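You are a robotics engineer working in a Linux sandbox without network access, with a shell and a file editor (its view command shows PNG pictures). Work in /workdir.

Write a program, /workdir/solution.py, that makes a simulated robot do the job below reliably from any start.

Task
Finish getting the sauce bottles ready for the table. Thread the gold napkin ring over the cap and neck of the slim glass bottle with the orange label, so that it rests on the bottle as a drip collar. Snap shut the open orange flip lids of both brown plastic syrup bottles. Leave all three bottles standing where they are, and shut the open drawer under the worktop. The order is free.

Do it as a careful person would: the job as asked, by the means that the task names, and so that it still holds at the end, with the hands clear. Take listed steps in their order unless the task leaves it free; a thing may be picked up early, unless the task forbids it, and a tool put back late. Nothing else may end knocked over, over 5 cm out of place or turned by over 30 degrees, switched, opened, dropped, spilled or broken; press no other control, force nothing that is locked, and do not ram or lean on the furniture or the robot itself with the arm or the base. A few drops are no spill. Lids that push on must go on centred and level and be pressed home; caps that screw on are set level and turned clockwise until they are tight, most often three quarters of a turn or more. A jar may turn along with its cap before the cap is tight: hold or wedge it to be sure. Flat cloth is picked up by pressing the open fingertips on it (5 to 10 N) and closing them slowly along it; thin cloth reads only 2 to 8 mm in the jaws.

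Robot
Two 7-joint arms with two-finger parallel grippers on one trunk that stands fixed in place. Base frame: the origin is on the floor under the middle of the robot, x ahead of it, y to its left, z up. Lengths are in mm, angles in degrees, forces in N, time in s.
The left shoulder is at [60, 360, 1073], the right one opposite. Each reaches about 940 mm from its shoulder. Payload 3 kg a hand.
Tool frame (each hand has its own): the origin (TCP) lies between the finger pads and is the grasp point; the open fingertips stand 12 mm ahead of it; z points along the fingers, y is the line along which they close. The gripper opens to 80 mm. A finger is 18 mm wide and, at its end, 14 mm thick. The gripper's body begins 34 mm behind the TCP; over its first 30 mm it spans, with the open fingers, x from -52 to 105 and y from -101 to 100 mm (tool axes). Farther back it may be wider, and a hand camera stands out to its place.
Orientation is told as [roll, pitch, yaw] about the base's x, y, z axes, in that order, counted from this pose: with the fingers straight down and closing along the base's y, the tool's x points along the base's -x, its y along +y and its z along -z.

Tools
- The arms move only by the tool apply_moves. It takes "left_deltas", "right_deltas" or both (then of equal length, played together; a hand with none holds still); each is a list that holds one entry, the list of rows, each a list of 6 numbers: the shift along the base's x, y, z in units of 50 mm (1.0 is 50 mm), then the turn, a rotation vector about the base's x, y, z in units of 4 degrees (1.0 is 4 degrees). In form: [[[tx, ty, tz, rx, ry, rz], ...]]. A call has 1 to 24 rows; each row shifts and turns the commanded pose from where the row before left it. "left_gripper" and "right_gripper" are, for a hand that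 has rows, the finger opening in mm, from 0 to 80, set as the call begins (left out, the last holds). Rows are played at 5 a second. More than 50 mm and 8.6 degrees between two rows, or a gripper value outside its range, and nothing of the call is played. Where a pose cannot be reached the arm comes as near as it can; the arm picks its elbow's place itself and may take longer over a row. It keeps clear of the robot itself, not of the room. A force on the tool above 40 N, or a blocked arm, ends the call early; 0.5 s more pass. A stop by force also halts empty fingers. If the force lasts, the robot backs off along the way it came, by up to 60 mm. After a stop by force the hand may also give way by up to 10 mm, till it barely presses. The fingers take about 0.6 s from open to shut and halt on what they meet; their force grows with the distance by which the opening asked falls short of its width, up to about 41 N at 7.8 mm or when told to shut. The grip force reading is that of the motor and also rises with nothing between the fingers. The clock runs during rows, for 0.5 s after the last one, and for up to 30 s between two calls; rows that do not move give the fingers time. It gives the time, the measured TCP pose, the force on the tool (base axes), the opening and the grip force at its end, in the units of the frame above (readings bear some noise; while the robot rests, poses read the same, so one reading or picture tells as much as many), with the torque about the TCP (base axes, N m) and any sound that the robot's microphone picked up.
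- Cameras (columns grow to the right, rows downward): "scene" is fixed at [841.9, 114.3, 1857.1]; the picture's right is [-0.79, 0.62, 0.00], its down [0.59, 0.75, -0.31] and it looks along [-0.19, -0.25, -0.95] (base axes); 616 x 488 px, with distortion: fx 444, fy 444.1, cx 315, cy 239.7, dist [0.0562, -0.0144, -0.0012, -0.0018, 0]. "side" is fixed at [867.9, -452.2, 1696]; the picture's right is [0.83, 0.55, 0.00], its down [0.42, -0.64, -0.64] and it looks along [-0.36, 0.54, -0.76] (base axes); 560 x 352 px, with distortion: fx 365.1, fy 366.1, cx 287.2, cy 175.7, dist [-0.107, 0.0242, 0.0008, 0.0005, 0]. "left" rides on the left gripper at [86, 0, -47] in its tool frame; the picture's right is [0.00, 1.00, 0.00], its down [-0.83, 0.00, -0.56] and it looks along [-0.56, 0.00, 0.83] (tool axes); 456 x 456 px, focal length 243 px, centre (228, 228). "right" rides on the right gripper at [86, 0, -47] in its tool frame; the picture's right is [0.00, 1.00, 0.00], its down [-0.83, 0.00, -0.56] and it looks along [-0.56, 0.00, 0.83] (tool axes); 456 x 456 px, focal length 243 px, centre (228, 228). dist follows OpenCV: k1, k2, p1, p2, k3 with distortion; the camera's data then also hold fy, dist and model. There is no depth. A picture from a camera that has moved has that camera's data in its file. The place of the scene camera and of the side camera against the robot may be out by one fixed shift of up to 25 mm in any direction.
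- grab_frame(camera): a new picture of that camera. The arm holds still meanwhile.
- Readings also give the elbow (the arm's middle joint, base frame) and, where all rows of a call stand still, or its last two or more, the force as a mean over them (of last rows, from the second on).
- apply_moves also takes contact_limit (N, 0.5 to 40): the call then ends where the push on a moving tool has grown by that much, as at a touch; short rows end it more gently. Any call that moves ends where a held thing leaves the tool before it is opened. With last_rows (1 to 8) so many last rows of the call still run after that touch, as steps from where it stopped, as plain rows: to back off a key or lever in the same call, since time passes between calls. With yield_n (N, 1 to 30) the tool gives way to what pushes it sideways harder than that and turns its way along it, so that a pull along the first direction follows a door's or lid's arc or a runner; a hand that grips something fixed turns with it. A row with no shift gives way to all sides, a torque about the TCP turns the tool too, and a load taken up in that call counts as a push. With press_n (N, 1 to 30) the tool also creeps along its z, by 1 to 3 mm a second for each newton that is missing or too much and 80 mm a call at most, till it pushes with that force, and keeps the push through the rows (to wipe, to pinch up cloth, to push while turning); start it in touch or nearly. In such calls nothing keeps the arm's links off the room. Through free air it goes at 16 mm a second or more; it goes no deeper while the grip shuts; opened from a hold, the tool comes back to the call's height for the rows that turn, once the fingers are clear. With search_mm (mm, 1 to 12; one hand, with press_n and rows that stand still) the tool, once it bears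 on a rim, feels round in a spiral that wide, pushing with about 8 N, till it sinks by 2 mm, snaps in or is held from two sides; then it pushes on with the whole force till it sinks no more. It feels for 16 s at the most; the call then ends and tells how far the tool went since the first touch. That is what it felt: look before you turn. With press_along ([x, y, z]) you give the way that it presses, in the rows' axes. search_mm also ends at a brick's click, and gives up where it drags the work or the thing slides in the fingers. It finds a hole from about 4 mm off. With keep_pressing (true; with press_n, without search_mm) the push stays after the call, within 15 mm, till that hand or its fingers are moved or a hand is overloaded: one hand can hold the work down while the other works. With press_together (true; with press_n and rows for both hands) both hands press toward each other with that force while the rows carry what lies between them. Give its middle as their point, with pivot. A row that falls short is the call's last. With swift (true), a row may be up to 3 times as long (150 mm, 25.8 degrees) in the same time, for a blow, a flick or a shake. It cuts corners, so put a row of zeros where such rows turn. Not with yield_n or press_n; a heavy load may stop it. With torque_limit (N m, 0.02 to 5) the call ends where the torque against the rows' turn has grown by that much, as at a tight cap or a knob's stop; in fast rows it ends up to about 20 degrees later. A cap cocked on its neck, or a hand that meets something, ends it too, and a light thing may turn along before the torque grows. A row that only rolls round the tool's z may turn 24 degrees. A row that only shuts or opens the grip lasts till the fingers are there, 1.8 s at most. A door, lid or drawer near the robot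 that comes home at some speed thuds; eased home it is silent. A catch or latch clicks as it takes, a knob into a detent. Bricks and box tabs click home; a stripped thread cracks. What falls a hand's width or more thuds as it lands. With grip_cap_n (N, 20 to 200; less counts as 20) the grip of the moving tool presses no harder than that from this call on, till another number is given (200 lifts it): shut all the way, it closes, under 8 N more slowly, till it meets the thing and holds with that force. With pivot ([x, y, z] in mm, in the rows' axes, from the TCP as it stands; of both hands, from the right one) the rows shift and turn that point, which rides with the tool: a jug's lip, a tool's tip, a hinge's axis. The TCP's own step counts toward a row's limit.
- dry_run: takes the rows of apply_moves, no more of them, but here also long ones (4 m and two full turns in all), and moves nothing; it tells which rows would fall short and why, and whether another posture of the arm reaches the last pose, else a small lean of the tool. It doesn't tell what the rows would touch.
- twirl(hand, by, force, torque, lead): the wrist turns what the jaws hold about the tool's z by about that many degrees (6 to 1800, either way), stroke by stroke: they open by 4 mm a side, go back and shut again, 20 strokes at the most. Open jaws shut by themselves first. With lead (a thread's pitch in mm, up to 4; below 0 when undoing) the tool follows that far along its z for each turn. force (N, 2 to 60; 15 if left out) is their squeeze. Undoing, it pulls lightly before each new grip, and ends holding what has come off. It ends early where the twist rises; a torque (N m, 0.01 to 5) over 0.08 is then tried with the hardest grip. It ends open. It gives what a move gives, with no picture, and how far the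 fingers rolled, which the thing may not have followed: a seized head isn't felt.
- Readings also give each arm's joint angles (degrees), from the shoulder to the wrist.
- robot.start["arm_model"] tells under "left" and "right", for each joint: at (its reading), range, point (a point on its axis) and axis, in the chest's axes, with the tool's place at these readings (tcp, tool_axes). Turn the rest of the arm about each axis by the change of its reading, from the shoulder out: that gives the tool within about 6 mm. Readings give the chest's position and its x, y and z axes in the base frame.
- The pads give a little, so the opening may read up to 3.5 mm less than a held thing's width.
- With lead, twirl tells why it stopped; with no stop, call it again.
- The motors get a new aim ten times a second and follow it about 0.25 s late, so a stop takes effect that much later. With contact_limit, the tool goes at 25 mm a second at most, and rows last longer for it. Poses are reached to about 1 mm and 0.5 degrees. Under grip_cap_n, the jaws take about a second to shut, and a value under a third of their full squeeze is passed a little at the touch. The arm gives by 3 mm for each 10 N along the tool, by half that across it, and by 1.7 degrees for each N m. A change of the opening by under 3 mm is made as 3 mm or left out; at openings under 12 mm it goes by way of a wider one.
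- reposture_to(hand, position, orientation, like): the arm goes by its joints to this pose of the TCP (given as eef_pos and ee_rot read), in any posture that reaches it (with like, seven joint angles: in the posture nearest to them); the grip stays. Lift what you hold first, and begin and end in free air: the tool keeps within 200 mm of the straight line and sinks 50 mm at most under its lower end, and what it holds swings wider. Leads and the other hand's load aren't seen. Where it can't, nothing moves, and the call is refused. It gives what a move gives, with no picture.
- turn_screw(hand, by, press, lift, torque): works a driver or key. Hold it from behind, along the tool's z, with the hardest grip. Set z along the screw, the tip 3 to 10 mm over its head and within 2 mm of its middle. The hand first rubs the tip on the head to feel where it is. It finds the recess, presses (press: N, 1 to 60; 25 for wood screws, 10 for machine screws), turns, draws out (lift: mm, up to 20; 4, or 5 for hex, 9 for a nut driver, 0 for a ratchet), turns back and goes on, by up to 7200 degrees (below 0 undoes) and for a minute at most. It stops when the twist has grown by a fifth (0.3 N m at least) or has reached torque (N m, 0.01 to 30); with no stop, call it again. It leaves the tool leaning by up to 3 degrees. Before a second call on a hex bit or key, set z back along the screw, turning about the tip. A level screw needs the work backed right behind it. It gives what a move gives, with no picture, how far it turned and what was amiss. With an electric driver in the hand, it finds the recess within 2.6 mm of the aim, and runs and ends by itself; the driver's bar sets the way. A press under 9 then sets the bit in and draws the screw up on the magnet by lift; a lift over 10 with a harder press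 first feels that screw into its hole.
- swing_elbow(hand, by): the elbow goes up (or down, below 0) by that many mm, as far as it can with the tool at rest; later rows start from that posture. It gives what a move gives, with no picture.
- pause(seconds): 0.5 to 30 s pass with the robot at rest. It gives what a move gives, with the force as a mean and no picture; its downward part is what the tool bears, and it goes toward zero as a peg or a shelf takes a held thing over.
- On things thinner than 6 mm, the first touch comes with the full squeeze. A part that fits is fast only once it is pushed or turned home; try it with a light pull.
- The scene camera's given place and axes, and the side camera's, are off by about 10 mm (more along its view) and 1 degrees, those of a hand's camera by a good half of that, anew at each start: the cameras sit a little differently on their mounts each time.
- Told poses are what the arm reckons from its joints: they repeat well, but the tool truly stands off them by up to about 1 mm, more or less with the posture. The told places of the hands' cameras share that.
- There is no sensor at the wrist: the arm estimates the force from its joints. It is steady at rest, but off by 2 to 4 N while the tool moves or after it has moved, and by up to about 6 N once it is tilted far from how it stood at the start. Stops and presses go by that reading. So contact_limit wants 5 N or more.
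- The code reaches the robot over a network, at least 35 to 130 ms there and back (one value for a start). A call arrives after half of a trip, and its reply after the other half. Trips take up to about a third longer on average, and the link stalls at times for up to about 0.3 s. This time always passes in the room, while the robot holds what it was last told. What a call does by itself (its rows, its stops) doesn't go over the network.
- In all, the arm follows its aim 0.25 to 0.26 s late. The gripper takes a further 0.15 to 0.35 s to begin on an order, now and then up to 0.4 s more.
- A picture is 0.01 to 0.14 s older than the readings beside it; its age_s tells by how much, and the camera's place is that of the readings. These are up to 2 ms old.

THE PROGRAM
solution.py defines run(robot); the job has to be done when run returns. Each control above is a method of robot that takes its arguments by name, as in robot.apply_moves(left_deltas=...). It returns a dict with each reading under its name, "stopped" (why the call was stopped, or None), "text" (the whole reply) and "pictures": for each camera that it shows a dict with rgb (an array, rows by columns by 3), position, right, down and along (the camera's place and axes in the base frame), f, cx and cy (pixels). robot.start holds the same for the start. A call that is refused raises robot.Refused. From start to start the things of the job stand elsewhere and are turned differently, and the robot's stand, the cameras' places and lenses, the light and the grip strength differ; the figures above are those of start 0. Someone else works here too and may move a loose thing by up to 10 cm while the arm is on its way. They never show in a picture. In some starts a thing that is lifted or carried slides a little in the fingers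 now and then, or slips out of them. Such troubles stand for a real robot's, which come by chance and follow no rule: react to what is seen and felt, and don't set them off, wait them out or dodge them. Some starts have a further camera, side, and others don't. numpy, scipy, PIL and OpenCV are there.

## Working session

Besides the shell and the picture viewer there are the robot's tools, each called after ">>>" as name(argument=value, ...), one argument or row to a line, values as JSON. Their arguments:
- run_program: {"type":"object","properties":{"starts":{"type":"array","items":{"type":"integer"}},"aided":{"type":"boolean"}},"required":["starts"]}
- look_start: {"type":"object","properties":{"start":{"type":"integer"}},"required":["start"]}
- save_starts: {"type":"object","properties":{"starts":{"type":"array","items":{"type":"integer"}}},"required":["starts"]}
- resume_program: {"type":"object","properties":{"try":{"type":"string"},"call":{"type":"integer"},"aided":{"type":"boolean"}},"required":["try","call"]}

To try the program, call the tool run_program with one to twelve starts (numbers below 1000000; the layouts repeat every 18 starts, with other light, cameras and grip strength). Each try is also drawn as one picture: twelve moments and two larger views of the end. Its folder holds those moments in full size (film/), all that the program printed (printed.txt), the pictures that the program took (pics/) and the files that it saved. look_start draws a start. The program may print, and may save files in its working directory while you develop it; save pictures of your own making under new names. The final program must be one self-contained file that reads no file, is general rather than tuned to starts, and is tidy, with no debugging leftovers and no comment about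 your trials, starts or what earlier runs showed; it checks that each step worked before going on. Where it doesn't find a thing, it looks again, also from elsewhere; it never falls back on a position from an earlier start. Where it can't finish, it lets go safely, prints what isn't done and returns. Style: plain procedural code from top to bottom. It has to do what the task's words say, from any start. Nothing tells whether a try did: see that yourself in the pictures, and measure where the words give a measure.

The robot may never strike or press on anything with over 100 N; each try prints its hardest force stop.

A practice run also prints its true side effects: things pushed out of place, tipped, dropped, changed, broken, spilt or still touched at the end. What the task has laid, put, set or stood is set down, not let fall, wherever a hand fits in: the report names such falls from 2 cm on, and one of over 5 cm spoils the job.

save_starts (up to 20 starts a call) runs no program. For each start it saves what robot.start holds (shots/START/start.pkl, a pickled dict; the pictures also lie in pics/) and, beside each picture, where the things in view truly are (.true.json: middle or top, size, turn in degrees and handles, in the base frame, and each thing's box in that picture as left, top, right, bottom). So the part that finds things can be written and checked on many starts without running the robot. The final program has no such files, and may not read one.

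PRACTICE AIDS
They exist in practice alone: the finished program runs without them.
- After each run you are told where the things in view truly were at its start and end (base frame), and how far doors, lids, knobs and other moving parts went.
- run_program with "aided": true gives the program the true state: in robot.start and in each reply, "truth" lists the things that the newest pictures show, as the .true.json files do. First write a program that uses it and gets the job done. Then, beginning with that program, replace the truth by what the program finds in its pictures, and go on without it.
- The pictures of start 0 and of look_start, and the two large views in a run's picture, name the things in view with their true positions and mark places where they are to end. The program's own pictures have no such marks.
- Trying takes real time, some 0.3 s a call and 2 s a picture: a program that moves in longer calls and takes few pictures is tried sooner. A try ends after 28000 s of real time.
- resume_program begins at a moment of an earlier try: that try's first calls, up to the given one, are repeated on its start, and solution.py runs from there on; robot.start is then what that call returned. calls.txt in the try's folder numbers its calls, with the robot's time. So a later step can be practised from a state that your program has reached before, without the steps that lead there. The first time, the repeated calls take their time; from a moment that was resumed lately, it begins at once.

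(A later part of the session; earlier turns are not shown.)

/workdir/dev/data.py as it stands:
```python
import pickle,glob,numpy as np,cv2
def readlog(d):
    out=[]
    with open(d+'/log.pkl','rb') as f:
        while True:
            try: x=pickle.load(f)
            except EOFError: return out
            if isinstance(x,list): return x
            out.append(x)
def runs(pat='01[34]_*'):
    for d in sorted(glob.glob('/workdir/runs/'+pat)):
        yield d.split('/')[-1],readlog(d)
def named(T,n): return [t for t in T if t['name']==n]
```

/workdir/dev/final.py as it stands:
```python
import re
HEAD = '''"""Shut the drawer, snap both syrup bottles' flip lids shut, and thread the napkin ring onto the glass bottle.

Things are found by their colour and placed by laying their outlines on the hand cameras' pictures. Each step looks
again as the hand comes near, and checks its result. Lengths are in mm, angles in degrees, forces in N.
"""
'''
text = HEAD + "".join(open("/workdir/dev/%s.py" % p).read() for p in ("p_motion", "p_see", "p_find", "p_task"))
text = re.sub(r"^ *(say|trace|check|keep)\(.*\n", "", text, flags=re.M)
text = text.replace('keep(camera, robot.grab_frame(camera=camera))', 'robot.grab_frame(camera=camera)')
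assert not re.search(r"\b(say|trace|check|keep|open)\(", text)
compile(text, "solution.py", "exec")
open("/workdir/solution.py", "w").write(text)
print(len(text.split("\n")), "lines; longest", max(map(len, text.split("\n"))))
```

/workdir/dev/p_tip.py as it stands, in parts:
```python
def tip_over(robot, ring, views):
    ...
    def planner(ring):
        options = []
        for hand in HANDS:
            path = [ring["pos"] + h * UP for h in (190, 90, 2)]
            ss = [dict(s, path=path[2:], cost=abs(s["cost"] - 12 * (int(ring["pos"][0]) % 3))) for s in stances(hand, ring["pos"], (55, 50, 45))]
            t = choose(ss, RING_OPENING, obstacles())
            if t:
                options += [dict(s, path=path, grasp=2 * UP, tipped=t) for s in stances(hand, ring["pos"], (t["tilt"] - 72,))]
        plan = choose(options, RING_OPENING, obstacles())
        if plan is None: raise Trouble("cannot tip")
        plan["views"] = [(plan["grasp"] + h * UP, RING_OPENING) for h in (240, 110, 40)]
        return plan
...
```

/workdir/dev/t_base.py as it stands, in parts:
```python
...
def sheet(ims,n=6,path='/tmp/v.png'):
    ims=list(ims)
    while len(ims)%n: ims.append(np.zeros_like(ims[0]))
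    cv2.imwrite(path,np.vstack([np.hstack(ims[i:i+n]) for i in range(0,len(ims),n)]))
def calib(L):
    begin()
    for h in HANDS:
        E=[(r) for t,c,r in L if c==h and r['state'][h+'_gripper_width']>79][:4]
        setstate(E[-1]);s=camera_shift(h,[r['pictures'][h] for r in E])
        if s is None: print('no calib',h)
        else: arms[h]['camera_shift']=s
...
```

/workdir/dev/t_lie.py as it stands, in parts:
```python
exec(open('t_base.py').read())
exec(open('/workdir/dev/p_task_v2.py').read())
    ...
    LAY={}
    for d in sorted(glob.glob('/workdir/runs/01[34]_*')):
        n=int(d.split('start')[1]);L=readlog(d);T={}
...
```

>>> run_program(
  starts=[10,12,14,7,17],
  aided=true,
)

```text
start 10: the program crashed; ended at 79 s after 45 calls; force stops 0; side effects: none; picture: runs/028_start10/film.png
truly, at the start (base frame, mm): napkin ring middle [710.0, 261.0, 924.0], turned -47.0 degrees; tangy sauce bottle middle [860.0, 50.0, 1001.0], turned 174.0 degrees; top end drawer middle [703.0, -258.0, 796.0], slid to 140.0 (shut 0.0, open 420.0); maple flavour bottle flip lid middle [820.0, 156.0, 1094.0], turned to 110.0 degrees (shut 0.0, open 150.0); second maple flavour bottle flip lid middle [830.0, -224.0, 1094.0], turned to 110.0 degrees (shut 0.0, open 150.0); maple flavour bottle middle [820.0, 185.0, 993.0], turned 180.0 degrees
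truly, at the end (base frame, mm): napkin ring middle [710.0, 261.0, 924.0], turned -47.0 degrees; tangy sauce bottle middle [860.0, 50.0, 1001.0], turned 174.0 degrees; top end drawer middle [703.0, -258.0, 796.0], slid to 140.0 (shut 0.0, open 420.0); maple flavour bottle flip lid middle [820.0, 156.0, 1094.0], turned to 110.0 degrees (shut 0.0, open 150.0); second maple flavour bottle flip lid middle [830.0, -224.0, 1094.0], turned to 110.0 degrees (shut 0.0, open 150.0); maple flavour bottle middle [820.0, 185.0, 993.0], turned 180.0 degrees; hob plus key middle [715.0, 500.0, 915.0], slid to -0.0 (shut 0.0, open 2.0); lid middle [860.0, 50.0, 1087.0], turned 174.0 degrees; hob minus key middle [715.0, 560.0, 915.0], slid to -0.0 (shut 0.0, open 2.0); cookbook stand middle [1096.0, 230.0, 1029.0], turned -112.0 degrees; open cookbook middle [1111.0, 224.0, 1046.0], turned -112.0 degrees
truly, parts that move: top end drawer slides from 0 (shut) to 420 (open) mm: 140 at the start, 140 to 140 on the way, 140 at the end; maple flavour bottle flip lid turns from 0 (shut) to 150 (open) degrees: 110 at the start, 110 to 110 on the way, 110 at the end; second maple flavour bottle flip lid turns from 0 (shut) to 150 (open) degrees: 110 at the start, 110 to 110 on the way, 110 at the end; blender speed dial turns from 0 (shut) to 120 (open) degrees: 0 at the start, 0 to 0 on the way, 0 at the end; hob plus key slides from 0 (shut) to 2 (open) mm: -0 at the start, -0 to -0 on the way, -0 at the end; hob minus key slides from 0 (shut) to 2 (open) mm: -0 at the start, -0 to -0 on the way, -0 at the end
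Traceback (most recent call last):
  File "solution.py", line 1177, in run
    if not attempt(robot, "tip", tip_over, ring, views):
           ~~~~~~~^^^^^^^^^^^^^^^^^^^^^^^^^^^^^^^^^^^^^
  File "solution.py", line 1105, in attempt
    step(robot, *arguments)
    ~~~~^^^^^^^^^^^^^^^^^^^
  File "solution.py", line 1156, in tip_over
    take_ring(robot, plan, ring)
    ~~~~~~~~~^^^^^^^^^^^^^^^^^^^
  File "solution.py", line 978, in take_ring
    arms[hand]["load_width"] = plan["width"]
                               ~~~~^^^^^^^^^
KeyError: 'width'

start 12: the program ran to its end; ended at 324 s after 226 calls; force stops 0; side effects: napkin ring tipped; picture: runs/028_start12/film.png
truly, at the start (base frame, mm): napkin ring middle [753.0, 132.0, 924.0], turned -66.0 degrees; tangy sauce bottle middle [816.0, -3.0, 1001.0], turned -60.0 degrees; top end drawer middle [753.0, -208.0, 796.0], slid to 140.0 (shut 0.0, open 420.0); maple flavour bottle flip lid middle [870.0, 206.0, 1094.0], turned to 110.0 degrees (shut 0.0, open 150.0); second maple flavour bottle flip lid middle [880.0, -174.0, 1094.0], turned to 110.0 degrees (shut 0.0, open 150.0); lid middle [816.0, -3.0, 1087.0], turned -60.0 degrees
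truly, at the end (base frame, mm): napkin ring middle [816.0, -3.0, 1032.0], turned -44.0 degrees; tangy sauce bottle middle [816.0, -3.0, 1001.0], turned -60.0 degrees; top end drawer middle [753.0, -208.0, 796.0], slid to 140.0 (shut 0.0, open 420.0); maple flavour bottle flip lid middle [870.0, 206.0, 1094.0], turned to 110.0 degrees (shut 0.0, open 150.0); second maple flavour bottle flip lid middle [880.0, -174.0, 1094.0], turned to 110.0 degrees (shut 0.0, open 150.0)
truly, parts that move: top end drawer slides from 0 (shut) to 420 (open) mm: 140 at the start, 140 to 140 on the way, 140 at the end; maple flavour bottle flip lid turns from 0 (shut) to 150 (open) degrees: 110 at the start, 110 to 110 on the way, 110 at the end; second maple flavour bottle flip lid turns from 0 (shut) to 150 (open) degrees: 110 at the start, 110 to 110 on the way, 110 at the end; hob plus key slides from 0 (shut) to 2 (open) mm: -0 at the start, -0 to -0 on the way, -0 at the end; hob minus key slides from 0 (shut) to 2 (open) mm: -0 at the start, -0 to -0 on the way, -0 at the end; blender speed dial turns from 0 (shut) to 120 (open) degrees: 0 at the start, 0 to 0 on the way, 0 at the end; right pan cupboard door turns from 0 (shut) to 100 (open) degrees: 0 at the start, 0 to 0 on the way, 0 at the end
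Not done: tip (cannot tip)

start 14: the program crashed; ended at 102 s after 51 calls; force stops 0; side effects: none; picture: runs/028_start14/film.png
truly, at the start (base frame, mm): napkin ring middle [666.0, -225.0, 924.0], turned -174.0 degrees; tangy sauce bottle middle [700.0, 65.0, 1001.0], turned -157.0 degrees; top end drawer middle [703.0, -257.0, 796.0], slid to 140.0 (shut 0.0, open 420.0); maple flavour bottle flip lid middle [820.0, 156.0, 1094.0], turned to 110.0 degrees (shut 0.0, open 150.0); second maple flavour bottle flip lid middle [830.0, -224.0, 1094.0], turned to 110.0 degrees (shut 0.0, open 150.0); lid middle [700.0, 65.0, 1087.0], turned -157.0 degrees
truly, at the end (base frame, mm): napkin ring middle [666.0, -225.0, 924.0], turned -174.0 degrees; tangy sauce bottle middle [700.0, 65.0, 1001.0], turned -157.0 degrees; top end drawer middle [703.0, -257.0, 796.0], slid to 140.0 (shut 0.0, open 420.0); maple flavour bottle flip lid middle [820.0, 156.0, 1094.0], turned to 110.0 degrees (shut 0.0, open 150.0); second maple flavour bottle flip lid middle [830.0, -224.0, 1094.0], turned to 110.0 degrees (shut 0.0, open 150.0); maple flavour bottle middle [830.0, -195.0, 993.0], turned -180.0 degrees; coaster middle [615.0, -236.0, 806.0], turned -90.0 degrees; coaster middle [615.0, -236.0, 799.0], turned -90.0 degrees; coaster middle [615.0, -236.0, 792.0], turned -90.0 degrees; coaster middle [615.0, -236.0, 785.0], turned -90.0 degrees; coaster middle [617.0, -356.0, 806.0], turned -85.0 degrees; coaster middle [617.0, -356.0, 799.0], turned -85.0 degrees; coaster middle [617.0, -356.0, 792.0], turned -85.0 degrees; coaster middle [617.0, -356.0, 785.0], turned -85.0 degrees; lid middle [700.0, 65.0, 1087.0], turned -157.0 degrees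; blender speed dial middle [953.0, -370.0, 985.0], turned to 0.0 degrees (shut 0.0, open 120.0)
truly, parts that move: top end drawer slides from 0 (shut) to 420 (open) mm: 140 at the start, 140 to 140 on the way, 140 at the end; maple flavour bottle flip lid turns from 0 (shut) to 150 (open) degrees: 110 at the start, 110 to 110 on the way, 110 at the end; second maple flavour bottle flip lid turns from 0 (shut) to 150 (open) degrees: 110 at the start, 110 to 110 on the way, 110 at the end; blender speed dial turns from 0 (shut) to 120 (open) degrees: 0 at the start, 0 to 0 on the way, 0 at the end
Traceback (most recent call last):
  File "solution.py", line 1177, in run
    if not attempt(robot, "tip", tip_over, ring, views):
           ~~~~~~~^^^^^^^^^^^^^^^^^^^^^^^^^^^^^^^^^^^^^
  File "solution.py", line 1105, in attempt
    step(robot, *arguments)
    ~~~~^^^^^^^^^^^^^^^^^^^
  File "solution.py", line 1156, in tip_over
    take_ring(robot, plan, ring)
    ~~~~~~~~~^^^^^^^^^^^^^^^^^^^
  File "solution.py", line 978, in take_ring
    arms[hand]["load_width"] = plan["width"]
                               ~~~~^^^^^^^^^
KeyError: 'width'

start 7: the program crashed; ended at 108 s after 51 calls; force stops 0; side effects: none; picture: runs/028_start7/film.png
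truly, at the start (base frame, mm): napkin ring middle [713.0, -76.0, 924.0], turned -156.0 degrees; tangy sauce bottle middle [912.0, 97.0, 1001.0], turned 82.0 degrees; top end drawer middle [703.0, -258.0, 796.0], slid to 140.0 (shut 0.0, open 420.0); maple flavour bottle flip lid middle [820.0, 156.0, 1094.0], turned to 110.0 degrees (shut 0.0, open 150.0); second maple flavour bottle flip lid middle [830.0, -224.0, 1094.0], turned to 110.0 degrees (shut 0.0, open 150.0); maple flavour bottle middle [820.0, 185.0, 993.0], turned 180.0 degrees; lid middle [912.0, 97.0, 1087.0], turned 82.0 degrees; maple flavour bottle middle [830.0, -195.0, 993.0], turned 180.0 degrees
truly, at the end (base frame, mm): napkin ring middle [713.0, -76.0, 924.0], turned -156.0 degrees; tangy sauce bottle middle [912.0, 97.0, 1001.0], turned 82.0 degrees; top end drawer middle [703.0, -258.0, 796.0], slid to 140.0 (shut 0.0, open 420.0); maple flavour bottle flip lid middle [820.0, 156.0, 1094.0], turned to 110.0 degrees (shut 0.0, open 150.0); second maple flavour bottle flip lid middle [830.0, -224.0, 1094.0], turned to 110.0 degrees (shut 0.0, open 150.0); maple flavour bottle middle [830.0, -195.0, 993.0], turned 180.0 degrees; coaster middle [615.0, -236.0, 806.0], turned -90.0 degrees; coaster middle [615.0, -236.0, 799.0], turned -90.0 degrees; coaster middle [615.0, -236.0, 792.0], turned -90.0 degrees; coaster middle [615.0, -236.0, 785.0], turned -90.0 degrees; maple flavour bottle middle [820.0, 185.0, 993.0], turned 180.0 degrees; lid middle [912.0, 97.0, 1087.0], turned 82.0 degrees; coaster middle [617.0, -357.0, 806.0], turned -85.0 degrees; coaster middle [617.0, -357.0, 792.0], turned -85.0 degrees; blender speed dial middle [953.0, -370.0, 985.0], turned to 0.0 degrees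 (shut 0.0, open 120.0); third end drawer middle [841.0, -258.0, 645.0], slid to 0.0 (shut 0.0, open 420.0)
truly, parts that move: top end drawer slides from 0 (shut) to 420 (open) mm: 140 at the start, 140 to 140 on the way, 140 at the end; maple flavour bottle flip lid turns from 0 (shut) to 150 (open) degrees: 110 at the start, 110 to 110 on the way, 110 at the end; second maple flavour bottle flip lid turns from 0 (shut) to 150 (open) degrees: 110 at the start, 110 to 110 on the way, 110 at the end; hob plus key slides from 0 (shut) to 2 (open) mm: -0 at the start, -0 to -0 on the way, -0 at the end; hob minus key slides from 0 (shut) to 2 (open) mm: -0 at the start, -0 to -0 on the way, -0 at the end; blender speed dial turns from 0 (shut) to 120 (open) degrees: 0 at the start, 0 to 0 on the way, 0 at the end; third end drawer slides from 0 (shut) to 420 (open) mm: 0 at the start, 0 to 0 on the way, 0 at the end
Traceback (most recent call last):
  File "solution.py", line 1177, in run
    if not attempt(robot, "tip", tip_over, ring, views):
           ~~~~~~~^^^^^^^^^^^^^^^^^^^^^^^^^^^^^^^^^^^^^
  File "solution.py", line 1105, in attempt
    step(robot, *arguments)
    ~~~~^^^^^^^^^^^^^^^^^^^
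  File "solution.py", line 1156, in tip_over
    take_ring(robot, plan, ring)
    ~~~~~~~~~^^^^^^^^^^^^^^^^^^^
  File "solution.py", line 978, in take_ring
    arms[hand]["load_width"] = plan["width"]
                               ~~~~^^^^^^^^^
KeyError: 'width'

start 17: the program crashed; ended at 87 s after 48 calls; force stops 0; side effects: none; picture: runs/028_start17/film.png
truly, at the start (base frame, mm): napkin ring middle [684.0, 13.0, 924.0], turned -10.0 degrees; tangy sauce bottle middle [686.0, -83.0, 1001.0], turned 70.0 degrees; top end drawer middle [703.0, -258.0, 796.0], slid to 140.0 (shut 0.0, open 420.0); maple flavour bottle flip lid middle [820.0, 156.0, 1094.0], turned to 110.0 degrees (shut 0.0, open 150.0); second maple flavour bottle flip lid middle [830.0, -224.0, 1094.0], turned to 110.0 degrees (shut 0.0, open 150.0); lid middle [686.0, -83.0, 1087.0], turned 70.0 degrees; maple flavour bottle middle [820.0, 185.0, 993.0], turned 180.0 degrees; maple flavour bottle middle [830.0, -195.0, 993.0], turned 180.0 degrees
truly, at the end (base frame, mm): napkin ring middle [684.0, 13.0, 924.0], turned -10.0 degrees; tangy sauce bottle middle [686.0, -83.0, 1001.0], turned 70.0 degrees; top end drawer middle [703.0, -258.0, 796.0], slid to 140.0 (shut 0.0, open 420.0); maple flavour bottle flip lid middle [820.0, 156.0, 1094.0], turned to 110.0 degrees (shut 0.0, open 150.0); second maple flavour bottle flip lid middle [830.0, -224.0, 1094.0], turned to 110.0 degrees (shut 0.0, open 150.0); lid middle [686.0, -83.0, 1087.0], turned 70.0 degrees; maple flavour bottle middle [820.0, 185.0, 993.0], turned 180.0 degrees; maple flavour bottle middle [830.0, -195.0, 993.0], turned 180.0 degrees; coaster middle [615.0, -236.0, 806.0],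 turned -90.0 degrees; coaster middle [615.0, -236.0, 799.0], turned -90.0 degrees; coaster middle [615.0, -236.0, 792.0], turned -90.0 degrees; coaster middle [615.0, -236.0, 785.0], turned -90.0 degrees; coaster middle [617.0, -357.0, 806.0], turned -85.0 degrees; coaster middle [617.0, -357.0, 799.0], turned -85.0 degrees; coaster middle [617.0, -357.0, 792.0], turned -85.0 degrees; coaster middle [617.0, -357.0, 785.0], turned -85.0 degrees
truly, parts that move: top end drawer slides from 0 (shut) to 420 (open) mm: 140 at the start, 140 to 140 on the way, 140 at the end; maple flavour bottle flip lid turns from 0 (shut) to 150 (open) degrees: 110 at the start, 110 to 110 on the way, 110 at the end; second maple flavour bottle flip lid turns from 0 (shut) to 150 (open) degrees: 110 at the start, 110 to 110 on the way, 110 at the end; hob plus key slides from 0 (shut) to 2 (open) mm: -0 at the start, -0 to -0 on the way, -0 at the end; blender speed dial turns from 0 (shut) to 120 (open) degrees: 0 at the start, 0 to 0 on the way, 0 at the end
Traceback (most recent call last):
  File "solution.py", line 1177, in run
    if not attempt(robot, "tip", tip_over, ring, views):
           ~~~~~~~^^^^^^^^^^^^^^^^^^^^^^^^^^^^^^^^^^^^^
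  File "solution.py", line 1105, in attempt
    step(robot, *arguments)
    ~~~~^^^^^^^^^^^^^^^^^^^
  File "solution.py", line 1156, in tip_over
    take_ring(robot, plan, ring)
    ~~~~~~~~~^^^^^^^^^^^^^^^^^^^
  File "solution.py", line 978, in take_ring
    arms[hand]["load_width"] = plan["width"]
                               ~~~~^^^^^^^^^
KeyError: 'width'
```

```bash
cd /workdir; sed -i 's/grasp=2 \* UP, tipped=t)/grasp=2 * UP, tipped=t, width=46)/' dev/p_tip.py; sed -n '/TROUBLE tip/,$p' runs/028_start12/trace.txt | grep "pick plan\|^grip\|^way\|stopped\|collar\|TROUBLE\|swing\|held\|ERR napkin" | cut -c1-220 | awk '/ERR napkin/{last=$0;next}{if(last)print last;last="";print}'
```

```text
TROUBLE tip cannot tip
   ERR napkin ring [2.8, 2.3, -0.8] 0
pick plan left -31.0 0 21.7 [18.0, 41.1, -0.0, 79.1, 0.0, 59.7, -193.1] th None None None None
   ERR napkin ring [0.3, -2.3, -0.5] 0
grip 45.2 36.9
way [947, 947, 992]
   l 111.0 [754.6, 147.6, 991.8] err 86.2 q [18, 36, -1, 78, 0, 66, -194] sw -2 F [0.0, -0.5, 0.0] w 35.4  stopped in row 6 (left hand): the held thing left the tool; the comman 
   ERR napkin ring [2.4, 2.1, 2.2] 0
pick plan left -31.1 0 20.4 [18.0, 41.7, -0.0, 78.1, 0.0, 60.2, -193.1] th None None None None
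   ERR napkin ring [0.2, -2.0, -0.5] 0
grip 43.9 37.5
way [947, 947, 1007]
   l 144.3 [757.8, 223.1, 927.9] err 3.4 q [13, 37, -2, 86, 2, 57, -201] sw -4 F [-0.9, -1.0, 0.7] w 43.9 {'contact_limit': 6} stopped in row 10 (left hand): the force on the tool changed by as muc 
   ERR napkin ring [2.3, 3.2, 2.0] 0
pick plan right 36.1 45 47.8 [41.5, 66.3, -2.9, 52.0, -4.1, 16.9, -171.2] th 21.3 45 1 40.8
   l 165.1 [351.8, 228.8, 1403.3] err 0.3 q [23, -31, 1, 98, 0, 113, -1] sw -4 F [0.0, -1.6, -0.7] w 61.9 swing  
   r 170.1 [575.2, -292.6, 1293.4] err 0.6 q [10, -29, -3, 133, -3, 31, -178] sw 9 F [1.5, 0.1, 1.7] w 80.0 swing  
   ERR napkin ring [0.4, -1.1, -0.5] 0
grip 44.9 37.6
way [949, 949, 1024, 1024, 1084, 1084, 1129, 1129, 1144]
   r 187.1 [758.8, 134.6, 970.5] err 228.7 q [29, 49, 7, 77, -30, 10, -152] sw 13 F [1.6, -1.1, 0.6] w 0.0  stopped in row 8 (right hand): the held thing left the tool; the comma 
collar 0 [-0.9, -3.9, 0.0]
collar 0 [-17.6, -37.0, 0.0]
   r 203.1 [376.9, -318.4, 1402.6] err 0.5 q [7, -31, 0, 99, 0, 112, 0] sw -1 F [1.4, -1.4, -1.5] w 61.6 swing  
   l 208.1 [534.1, 146.7, 1293.4] err 0.5 q [27, -29, -2, 133, -2, 31, -178] sw 8 F [-0.8, -2.3, 2.1] w 61.9 swing  
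   ERR napkin ring [2.7, 2.5, 2.3] 0
pick plan left -16.2 45 44.1 [16.2, 35.6, 0.0, 109.4, 0.0, -10.0, -180.0] th -21.6 45 1 95.7
   ERR napkin ring [0.1, -1.2, -0.5] 0
grip 44.5 37.5
way [950, 950, 1055, 1055, 1145]
   l 231.0 [773.2, 65.7, 1051.3] err 100.6 q [31, 27, -9, 103, 6, 6, -181] sw -16 F [-0.3, -2.9, 1.5] w 0.0  stopped in row 12 (left hand): the held thing left the tool; the comma 
collar 0 [5.2, -9.9, 0.0]
collar 0 [172.2, -71.4, 0.0]
   ERR napkin ring [2.5, 2.6, -8.2] 90
pick plan left 338.6 40 23.7 [-11.6, 32.3, 22.4, 113.9, 7.0, -2.8, -205.0] th None None None None
   ERR napkin ring [1.9, -2.2, -7.5] 90
grip 42.5 36.8
way [954, 954, 969, 969, 1014, 1014, 1029, 1029, 1044]
   l 268.9 [771.9, 249.1, 936.1] err 4.6 q [-1, 41, 12, 78, -6, 65, -141] sw 22 F [-0.1, -0.8, 1.6] w 42.5 {'contact_limit': 6} stopped in row 10 (left hand): the force on the tool changed by as muc 
pick plan left -8.2 45 29.2 [8.2, 32.8, 0.0, 114.7, 0.0, -12.5, -180.0] th -21.6 45 1 95.7
grip 44.3 36.9
way [950, 950, 1055, 1055, 1145]
  pic 84 left lower_over_bottle>see_held
   held 87 [-0.9, 1.4, 6.9] 44.2
   ERR napkin ring [0.6, -1.2, 0.9] 180
  pic 85 left lower_over_bottle>see_held
   held 88 [1.4, 1.1, 9.1] 42.5
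   ERR napkin ring [0.8, -0.8, 0.5] 179
collar 51 [1.0, 1.3, 0.0]
   l 323.9 [352.4, 228.2, 1403.5] err 0.9 q [23, -31, 1, 98, 0, 112, 0] sw -3 F [-0.6, 0.2, -0.5] w 61.5 swing  
```

```bash
cd /workdir/dev; cat > t_flip.py <<'E'
exec(open('t_base.py').read())
ims=[]
for d in ('028_start12','025_start10','027_start3602'):
    L=readlog('/workdir/runs/'+d)
    for i,(t,c,r) in enumerate(L):
        if 'take_ring' in t or 'see_held' in t:
            T=named(r['truth'],'napkin ring')
            im=r['pictures'][c]['rgb'][:,:,::-1][216:456,108:348]
            im=cv2.resize(im,(320,320),interpolation=cv2.INTER_CUBIC)
            cv2.putText(im,'%s %d tilt %s'%(d[-5:],i,T[0].get('tilt') if T else '?'),(3,14),0,.5,(0,0,255),1);ims.append(im)
sheet(ims[:20],5)
print(T)
E
python3 t_flip.py
```

```text
[{'name': 'napkin ring', 'centre': [661.0, 555.0, 1133.0], 'size': [46.0, 46.0, 28.0], 'yaw': -144.0, 'tilt': 5, 'foot_top_z': [1117.0, 1150.0]}]
```

View /tmp/v.png

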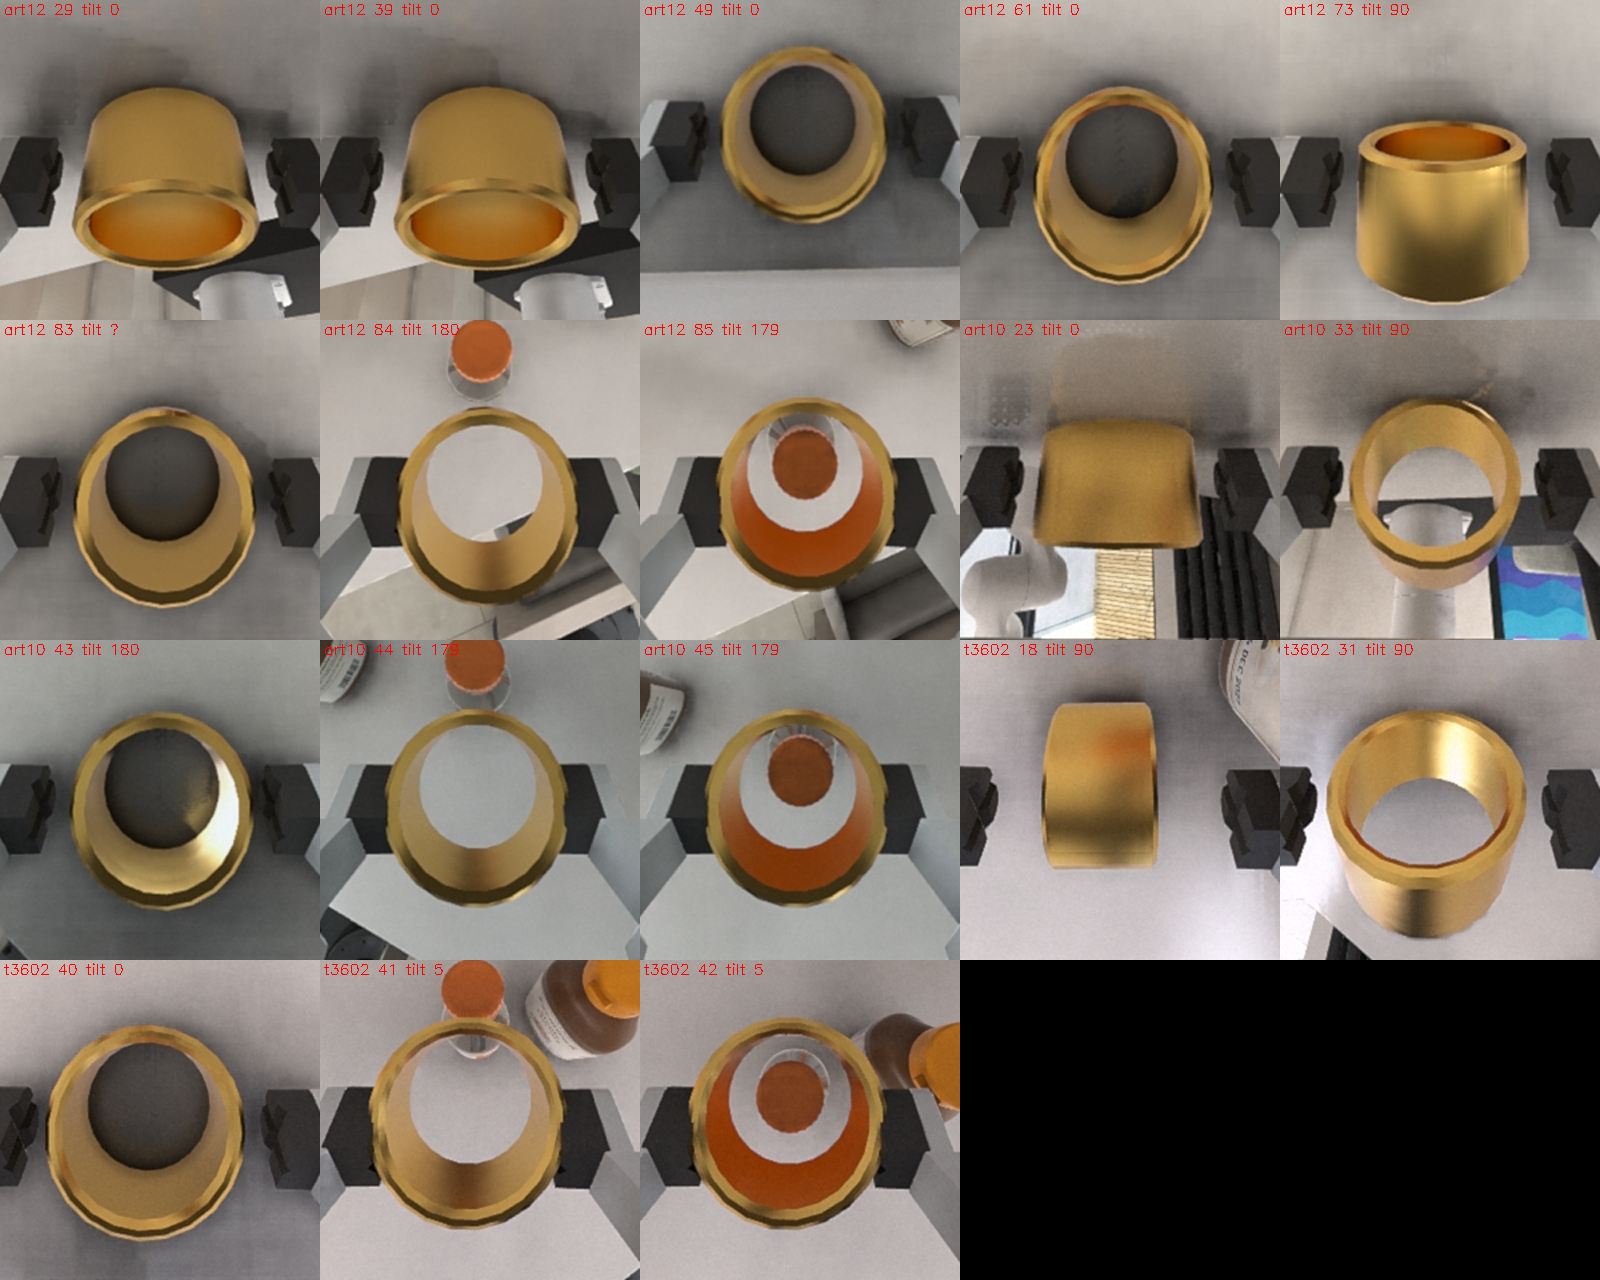

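```bash
cd /workdir; python3 dev/final.py; cp solution.py dev/v3.py; python3 - <<'E'
import ast,re,builtins
src=open('/workdir/solution.py').read();t=ast.parse(src)
defs=[n.name for n in t.body if isinstance(n,(ast.FunctionDef,ast.ClassDef))]+[x.id for n in t.body if isinstance(n,ast.Assign) for tg in n.targets for x in ast.walk(tg) if isinstance(x,ast.Name)]
loads=[n.id for n in ast.walk(t) if isinstance(n,ast.Name) and isinstance(n.ctx,ast.Load)]
print('unused',[d for d in defs if d not in loads], 'dups',[d for d in set(defs) if defs.count(d)>1])
glob=set(defs)|set(dir(builtins))|{'itertools','cv2','np','minimize','Rotation'}
for f in t.body:
    if isinstance(f,ast.FunctionDef):
        st={n.id for n in ast.walk(f) if isinstance(n,ast.Name) and isinstance(n.ctx,ast.Store)}|{n.name for n in ast.walk(f) if isinstance(n,(ast.FunctionDef,ast.ExceptHandler)) and n is not f}
        ar={n.arg for n in ast.walk(f) if isinstance(n,ast.arg)}
        ld={n.id for n in ast.walk(f) if isinstance(n,ast.Name) and isinstance(n.ctx,ast.Load)}
        if ld-st-ar-glob: print(f.name,'undefined',ld-st-ar-glob)
        if (st|ar)-ld-{'_',None}: print(f.name,'unused local',(st|ar)-ld-{'_',None})
E
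sed -n 1,50p solution.py; sed -n '/^def better_places/,/^def low_way/p' solution.py
```

```text
1096 lines; longest 120
unused ['run'] dups []
"""Shut the drawer, snap both syrup bottles' flip lids shut, and thread the napkin ring onto the glass bottle.

Things are found by their colour and placed by laying their outlines on the hand cameras' pictures. Each step looks
again as the hand comes near, and checks its result. Lengths are in mm, angles in degrees, forces in N.
"""
import itertools

import cv2
import numpy as np
from scipy.optimize import minimize
from scipy.spatial.transform import Rotation

HANDS = ("left", "right")
UP = np.array([0.0, 0.0, 1.0])
FINGERS_DOWN = np.diag([-1.0, 1.0, -1.0])

RING_R, RING_H = 23.0, 28.0
GLASS_H, GLASS_CAP_R, COLLAR_H = 186.0, 14.0, 122.0
SYRUP_H, SYRUP_CAP_R, SYRUP_CAP_H, LID_H = 166.0, 18.5, 14.0, 8.0
# Heights, and the narrow and the wide radius at each.
GLASS_SHAPE = (96, 140, 164, 165, 186), (23, 11, 11, 14, 14), (23, 11, 11, 14, 14)
SYRUP_SHAPE = (105, 130, 150, 176), (23, 19, 19, 19), (36, 27, 19, 19)

# In tool axes: middle, half size, rounding.
HAND_BLOCKS = [(0, 0, -70, 18, 101, 35, 0), (0, 0, -89, 27, 45, 23, 0), (-35, 0, -64, 17, 16, 18, 0),
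               (90, 0, -67, 15, 14, 17, 0), (50, 0, -82, 30, 5, 16, 0), (0, 0, -128, 24, 90, 24, 0),
               (0, 0, -135, 44, 18, 23, 0), (0, 0, -135, 35, 35, 23, 0), (0, 0, -205, 0, 0, 50, 47)]
FINGER_BLOCKS = [(7, 1, 9, 7, 11), (12, -15, 10, 8, 5), (17, -28, 11, 9, 8)]
# Share of the way from wrist to elbow, offset toward the other arm, radius.
FOREARM_BALLS = [(0, 0, 56), (0, 75, 58), (0.2, 80, 52), (0.4, 60, 52), (0.6, 10, 66), (0.8, 0, 70), (1, 0, 90)]

# Ways to take the ring: tilt of the fingers, and how far the TCP stands behind and above its middle.
GRASPS = (45, 4, 7), (50, 3, 7), (40, 6, 8), (36, 6, 8), (36, 6, 12), (55, 6, 8), (58, 8, 8)
RING_OPENING = 62
# Ways to hold the ring only to put it down better: the width in the jaws, the TCP's height over the upright ring's
# middle, the sides to come from, how far to tip the hand, and the space wanted from the bottles. A ring on its side
# is taken across and tipped onto an end, or first moved into the open by its rims.
UPRIGHT_HOLDS = [dict(width=2 * RING_R, above=4, sides=range(-60, 61, 10), tips=(0,), space=70)]
LYING_HOLDS = [dict(width=2 * RING_R, above=11, sides=(0, 180), tips=(50, 44, -50, -44), space=70),
               dict(width=RING_H, above=27, sides=(90, -90), tips=(0,), space=130)]
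# In tool axes: the palm's edge, the face of the shut fingers, and the middle of an open pad as its camera sees it.
PALM_EDGE = np.array([17.0, 0.0, -37.0])
FINGER_FACE = np.array([-9.0, 0.0, 6.0])
PAD_MIDDLE = np.array([2.2, 44.6, 0.6])

# Least and most hue (degrees) and saturation, once the picture's colour cast is taken out.
COLOURS = dict(amber=((26.5, 0.71), (36.5, 1)), coral=((15, 0.65), (26, 1)), gold=((33, 0.3), (50, 0.8)))
GRAIN, WINDOW = 0.6, 240      # mm a pixel, and pixels a side, of the cut-out in which an outline is fitted
OUTLINE_COST, GOOD_MATCH = 0.3, 0.5     # shares of a perfect match: what any outline costs, and what is believed

def better_places(ring, glass, space):
    """Places near the ring, or where it first stood, with that much space round them and fit for the upright pick."""
    around = [ring["pos"] + 90 * level(room["inward"] + side) for side in (180, 135, -135, 90, -90, 45, -45)]
    for place in [ring["pos"], ring["home"]] + [p for p in around if p @ level(room["inward"]) > room["edge"] + 70]:
        if all(apart(place, b["pos"]) > space for b in room["bottles"]) and plan_upright_pick(dict(pos=place), glass):
            yield place


def plan_put(ring, hold, place):
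    """A grasp of the ring in that hold, and a pose in which to put it down at the place."""
    grasp, options, points = hold["above"] * UP, [], obstacles()
    pick, put = ([pos + 190 * UP, pos + 90 * UP, pos + grasp] for pos in (ring["pos"], place))
    for hand, tilt in itertools.product(HANDS, range(-20, 51, 10)):
        tilts = [tilt + tip for tip in hold["tips"] if -20 <= tilt + tip <= 60]
        down = choose([dict(stance, path=put) for stance in stances(hand, place, tilts)], RING_OPENING, points)
        for side in hold["sides"] if down else ():
            heading = side + (down["heading"] if ring["axis"] is None else ring["axis"])
            options.append(dict(hand=hand, heading=heading, tilt=tilt, rot=attitude(heading, tilt), path=pick,
                                grasp=grasp, width=hold["width"], put=(put[-1], down["rot"]),
                                cost=down["cost"] + abs(tilt) + abs(wrap(heading - down["heading"]))))
    return choose(options, RING_OPENING, points)


def plan_pick(ring, glass):
    """A grasp of the ring, either for threading it or for putting it down so that it can be taken for that."""
    upright = ring["axis"] is None
    puts = (plan_put(ring, hold, place) for hold in (UPRIGHT_HOLDS if upright else LYING_HOLDS)
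            for place in better_places(ring, glass, hold["space"]))
    plan = (upright and plan_upright_pick(ring, glass)) or next(filter(None, puts), None)
    if plan is None:
        raise Trouble("no hand can get at it")
    plan["views"] = [(plan["grasp"] + height * UP, RING_OPENING) for height in (240, 110, 40)]
    return plan


def holds_ring(hand):
    return -10 < now[hand + "_gripper_width"] - arms[hand]["load_width"] < 4


def take_ring(robot, plan, ring):
    """Go down round the ring and shut the jaws, unless it is seen to have left its place."""
    hand, aim, rot = plan["hand"], ring["pos"], plan["rot"]
    arms[hand]["load_width"] = plan["width"]
    move(robot, hand, aim + plan["grasp"], rot, step=5, contact_limit=8)
    if is_at(hand, aim + plan["grasp"], rot, 3.5) and (not see(robot, hand, ring) or apart(ring["pos"], aim) < 5):
        set_grip(robot, hand, 0)
    return holds_ring(hand)


def low_way(hand, goal, goal_rot):
```

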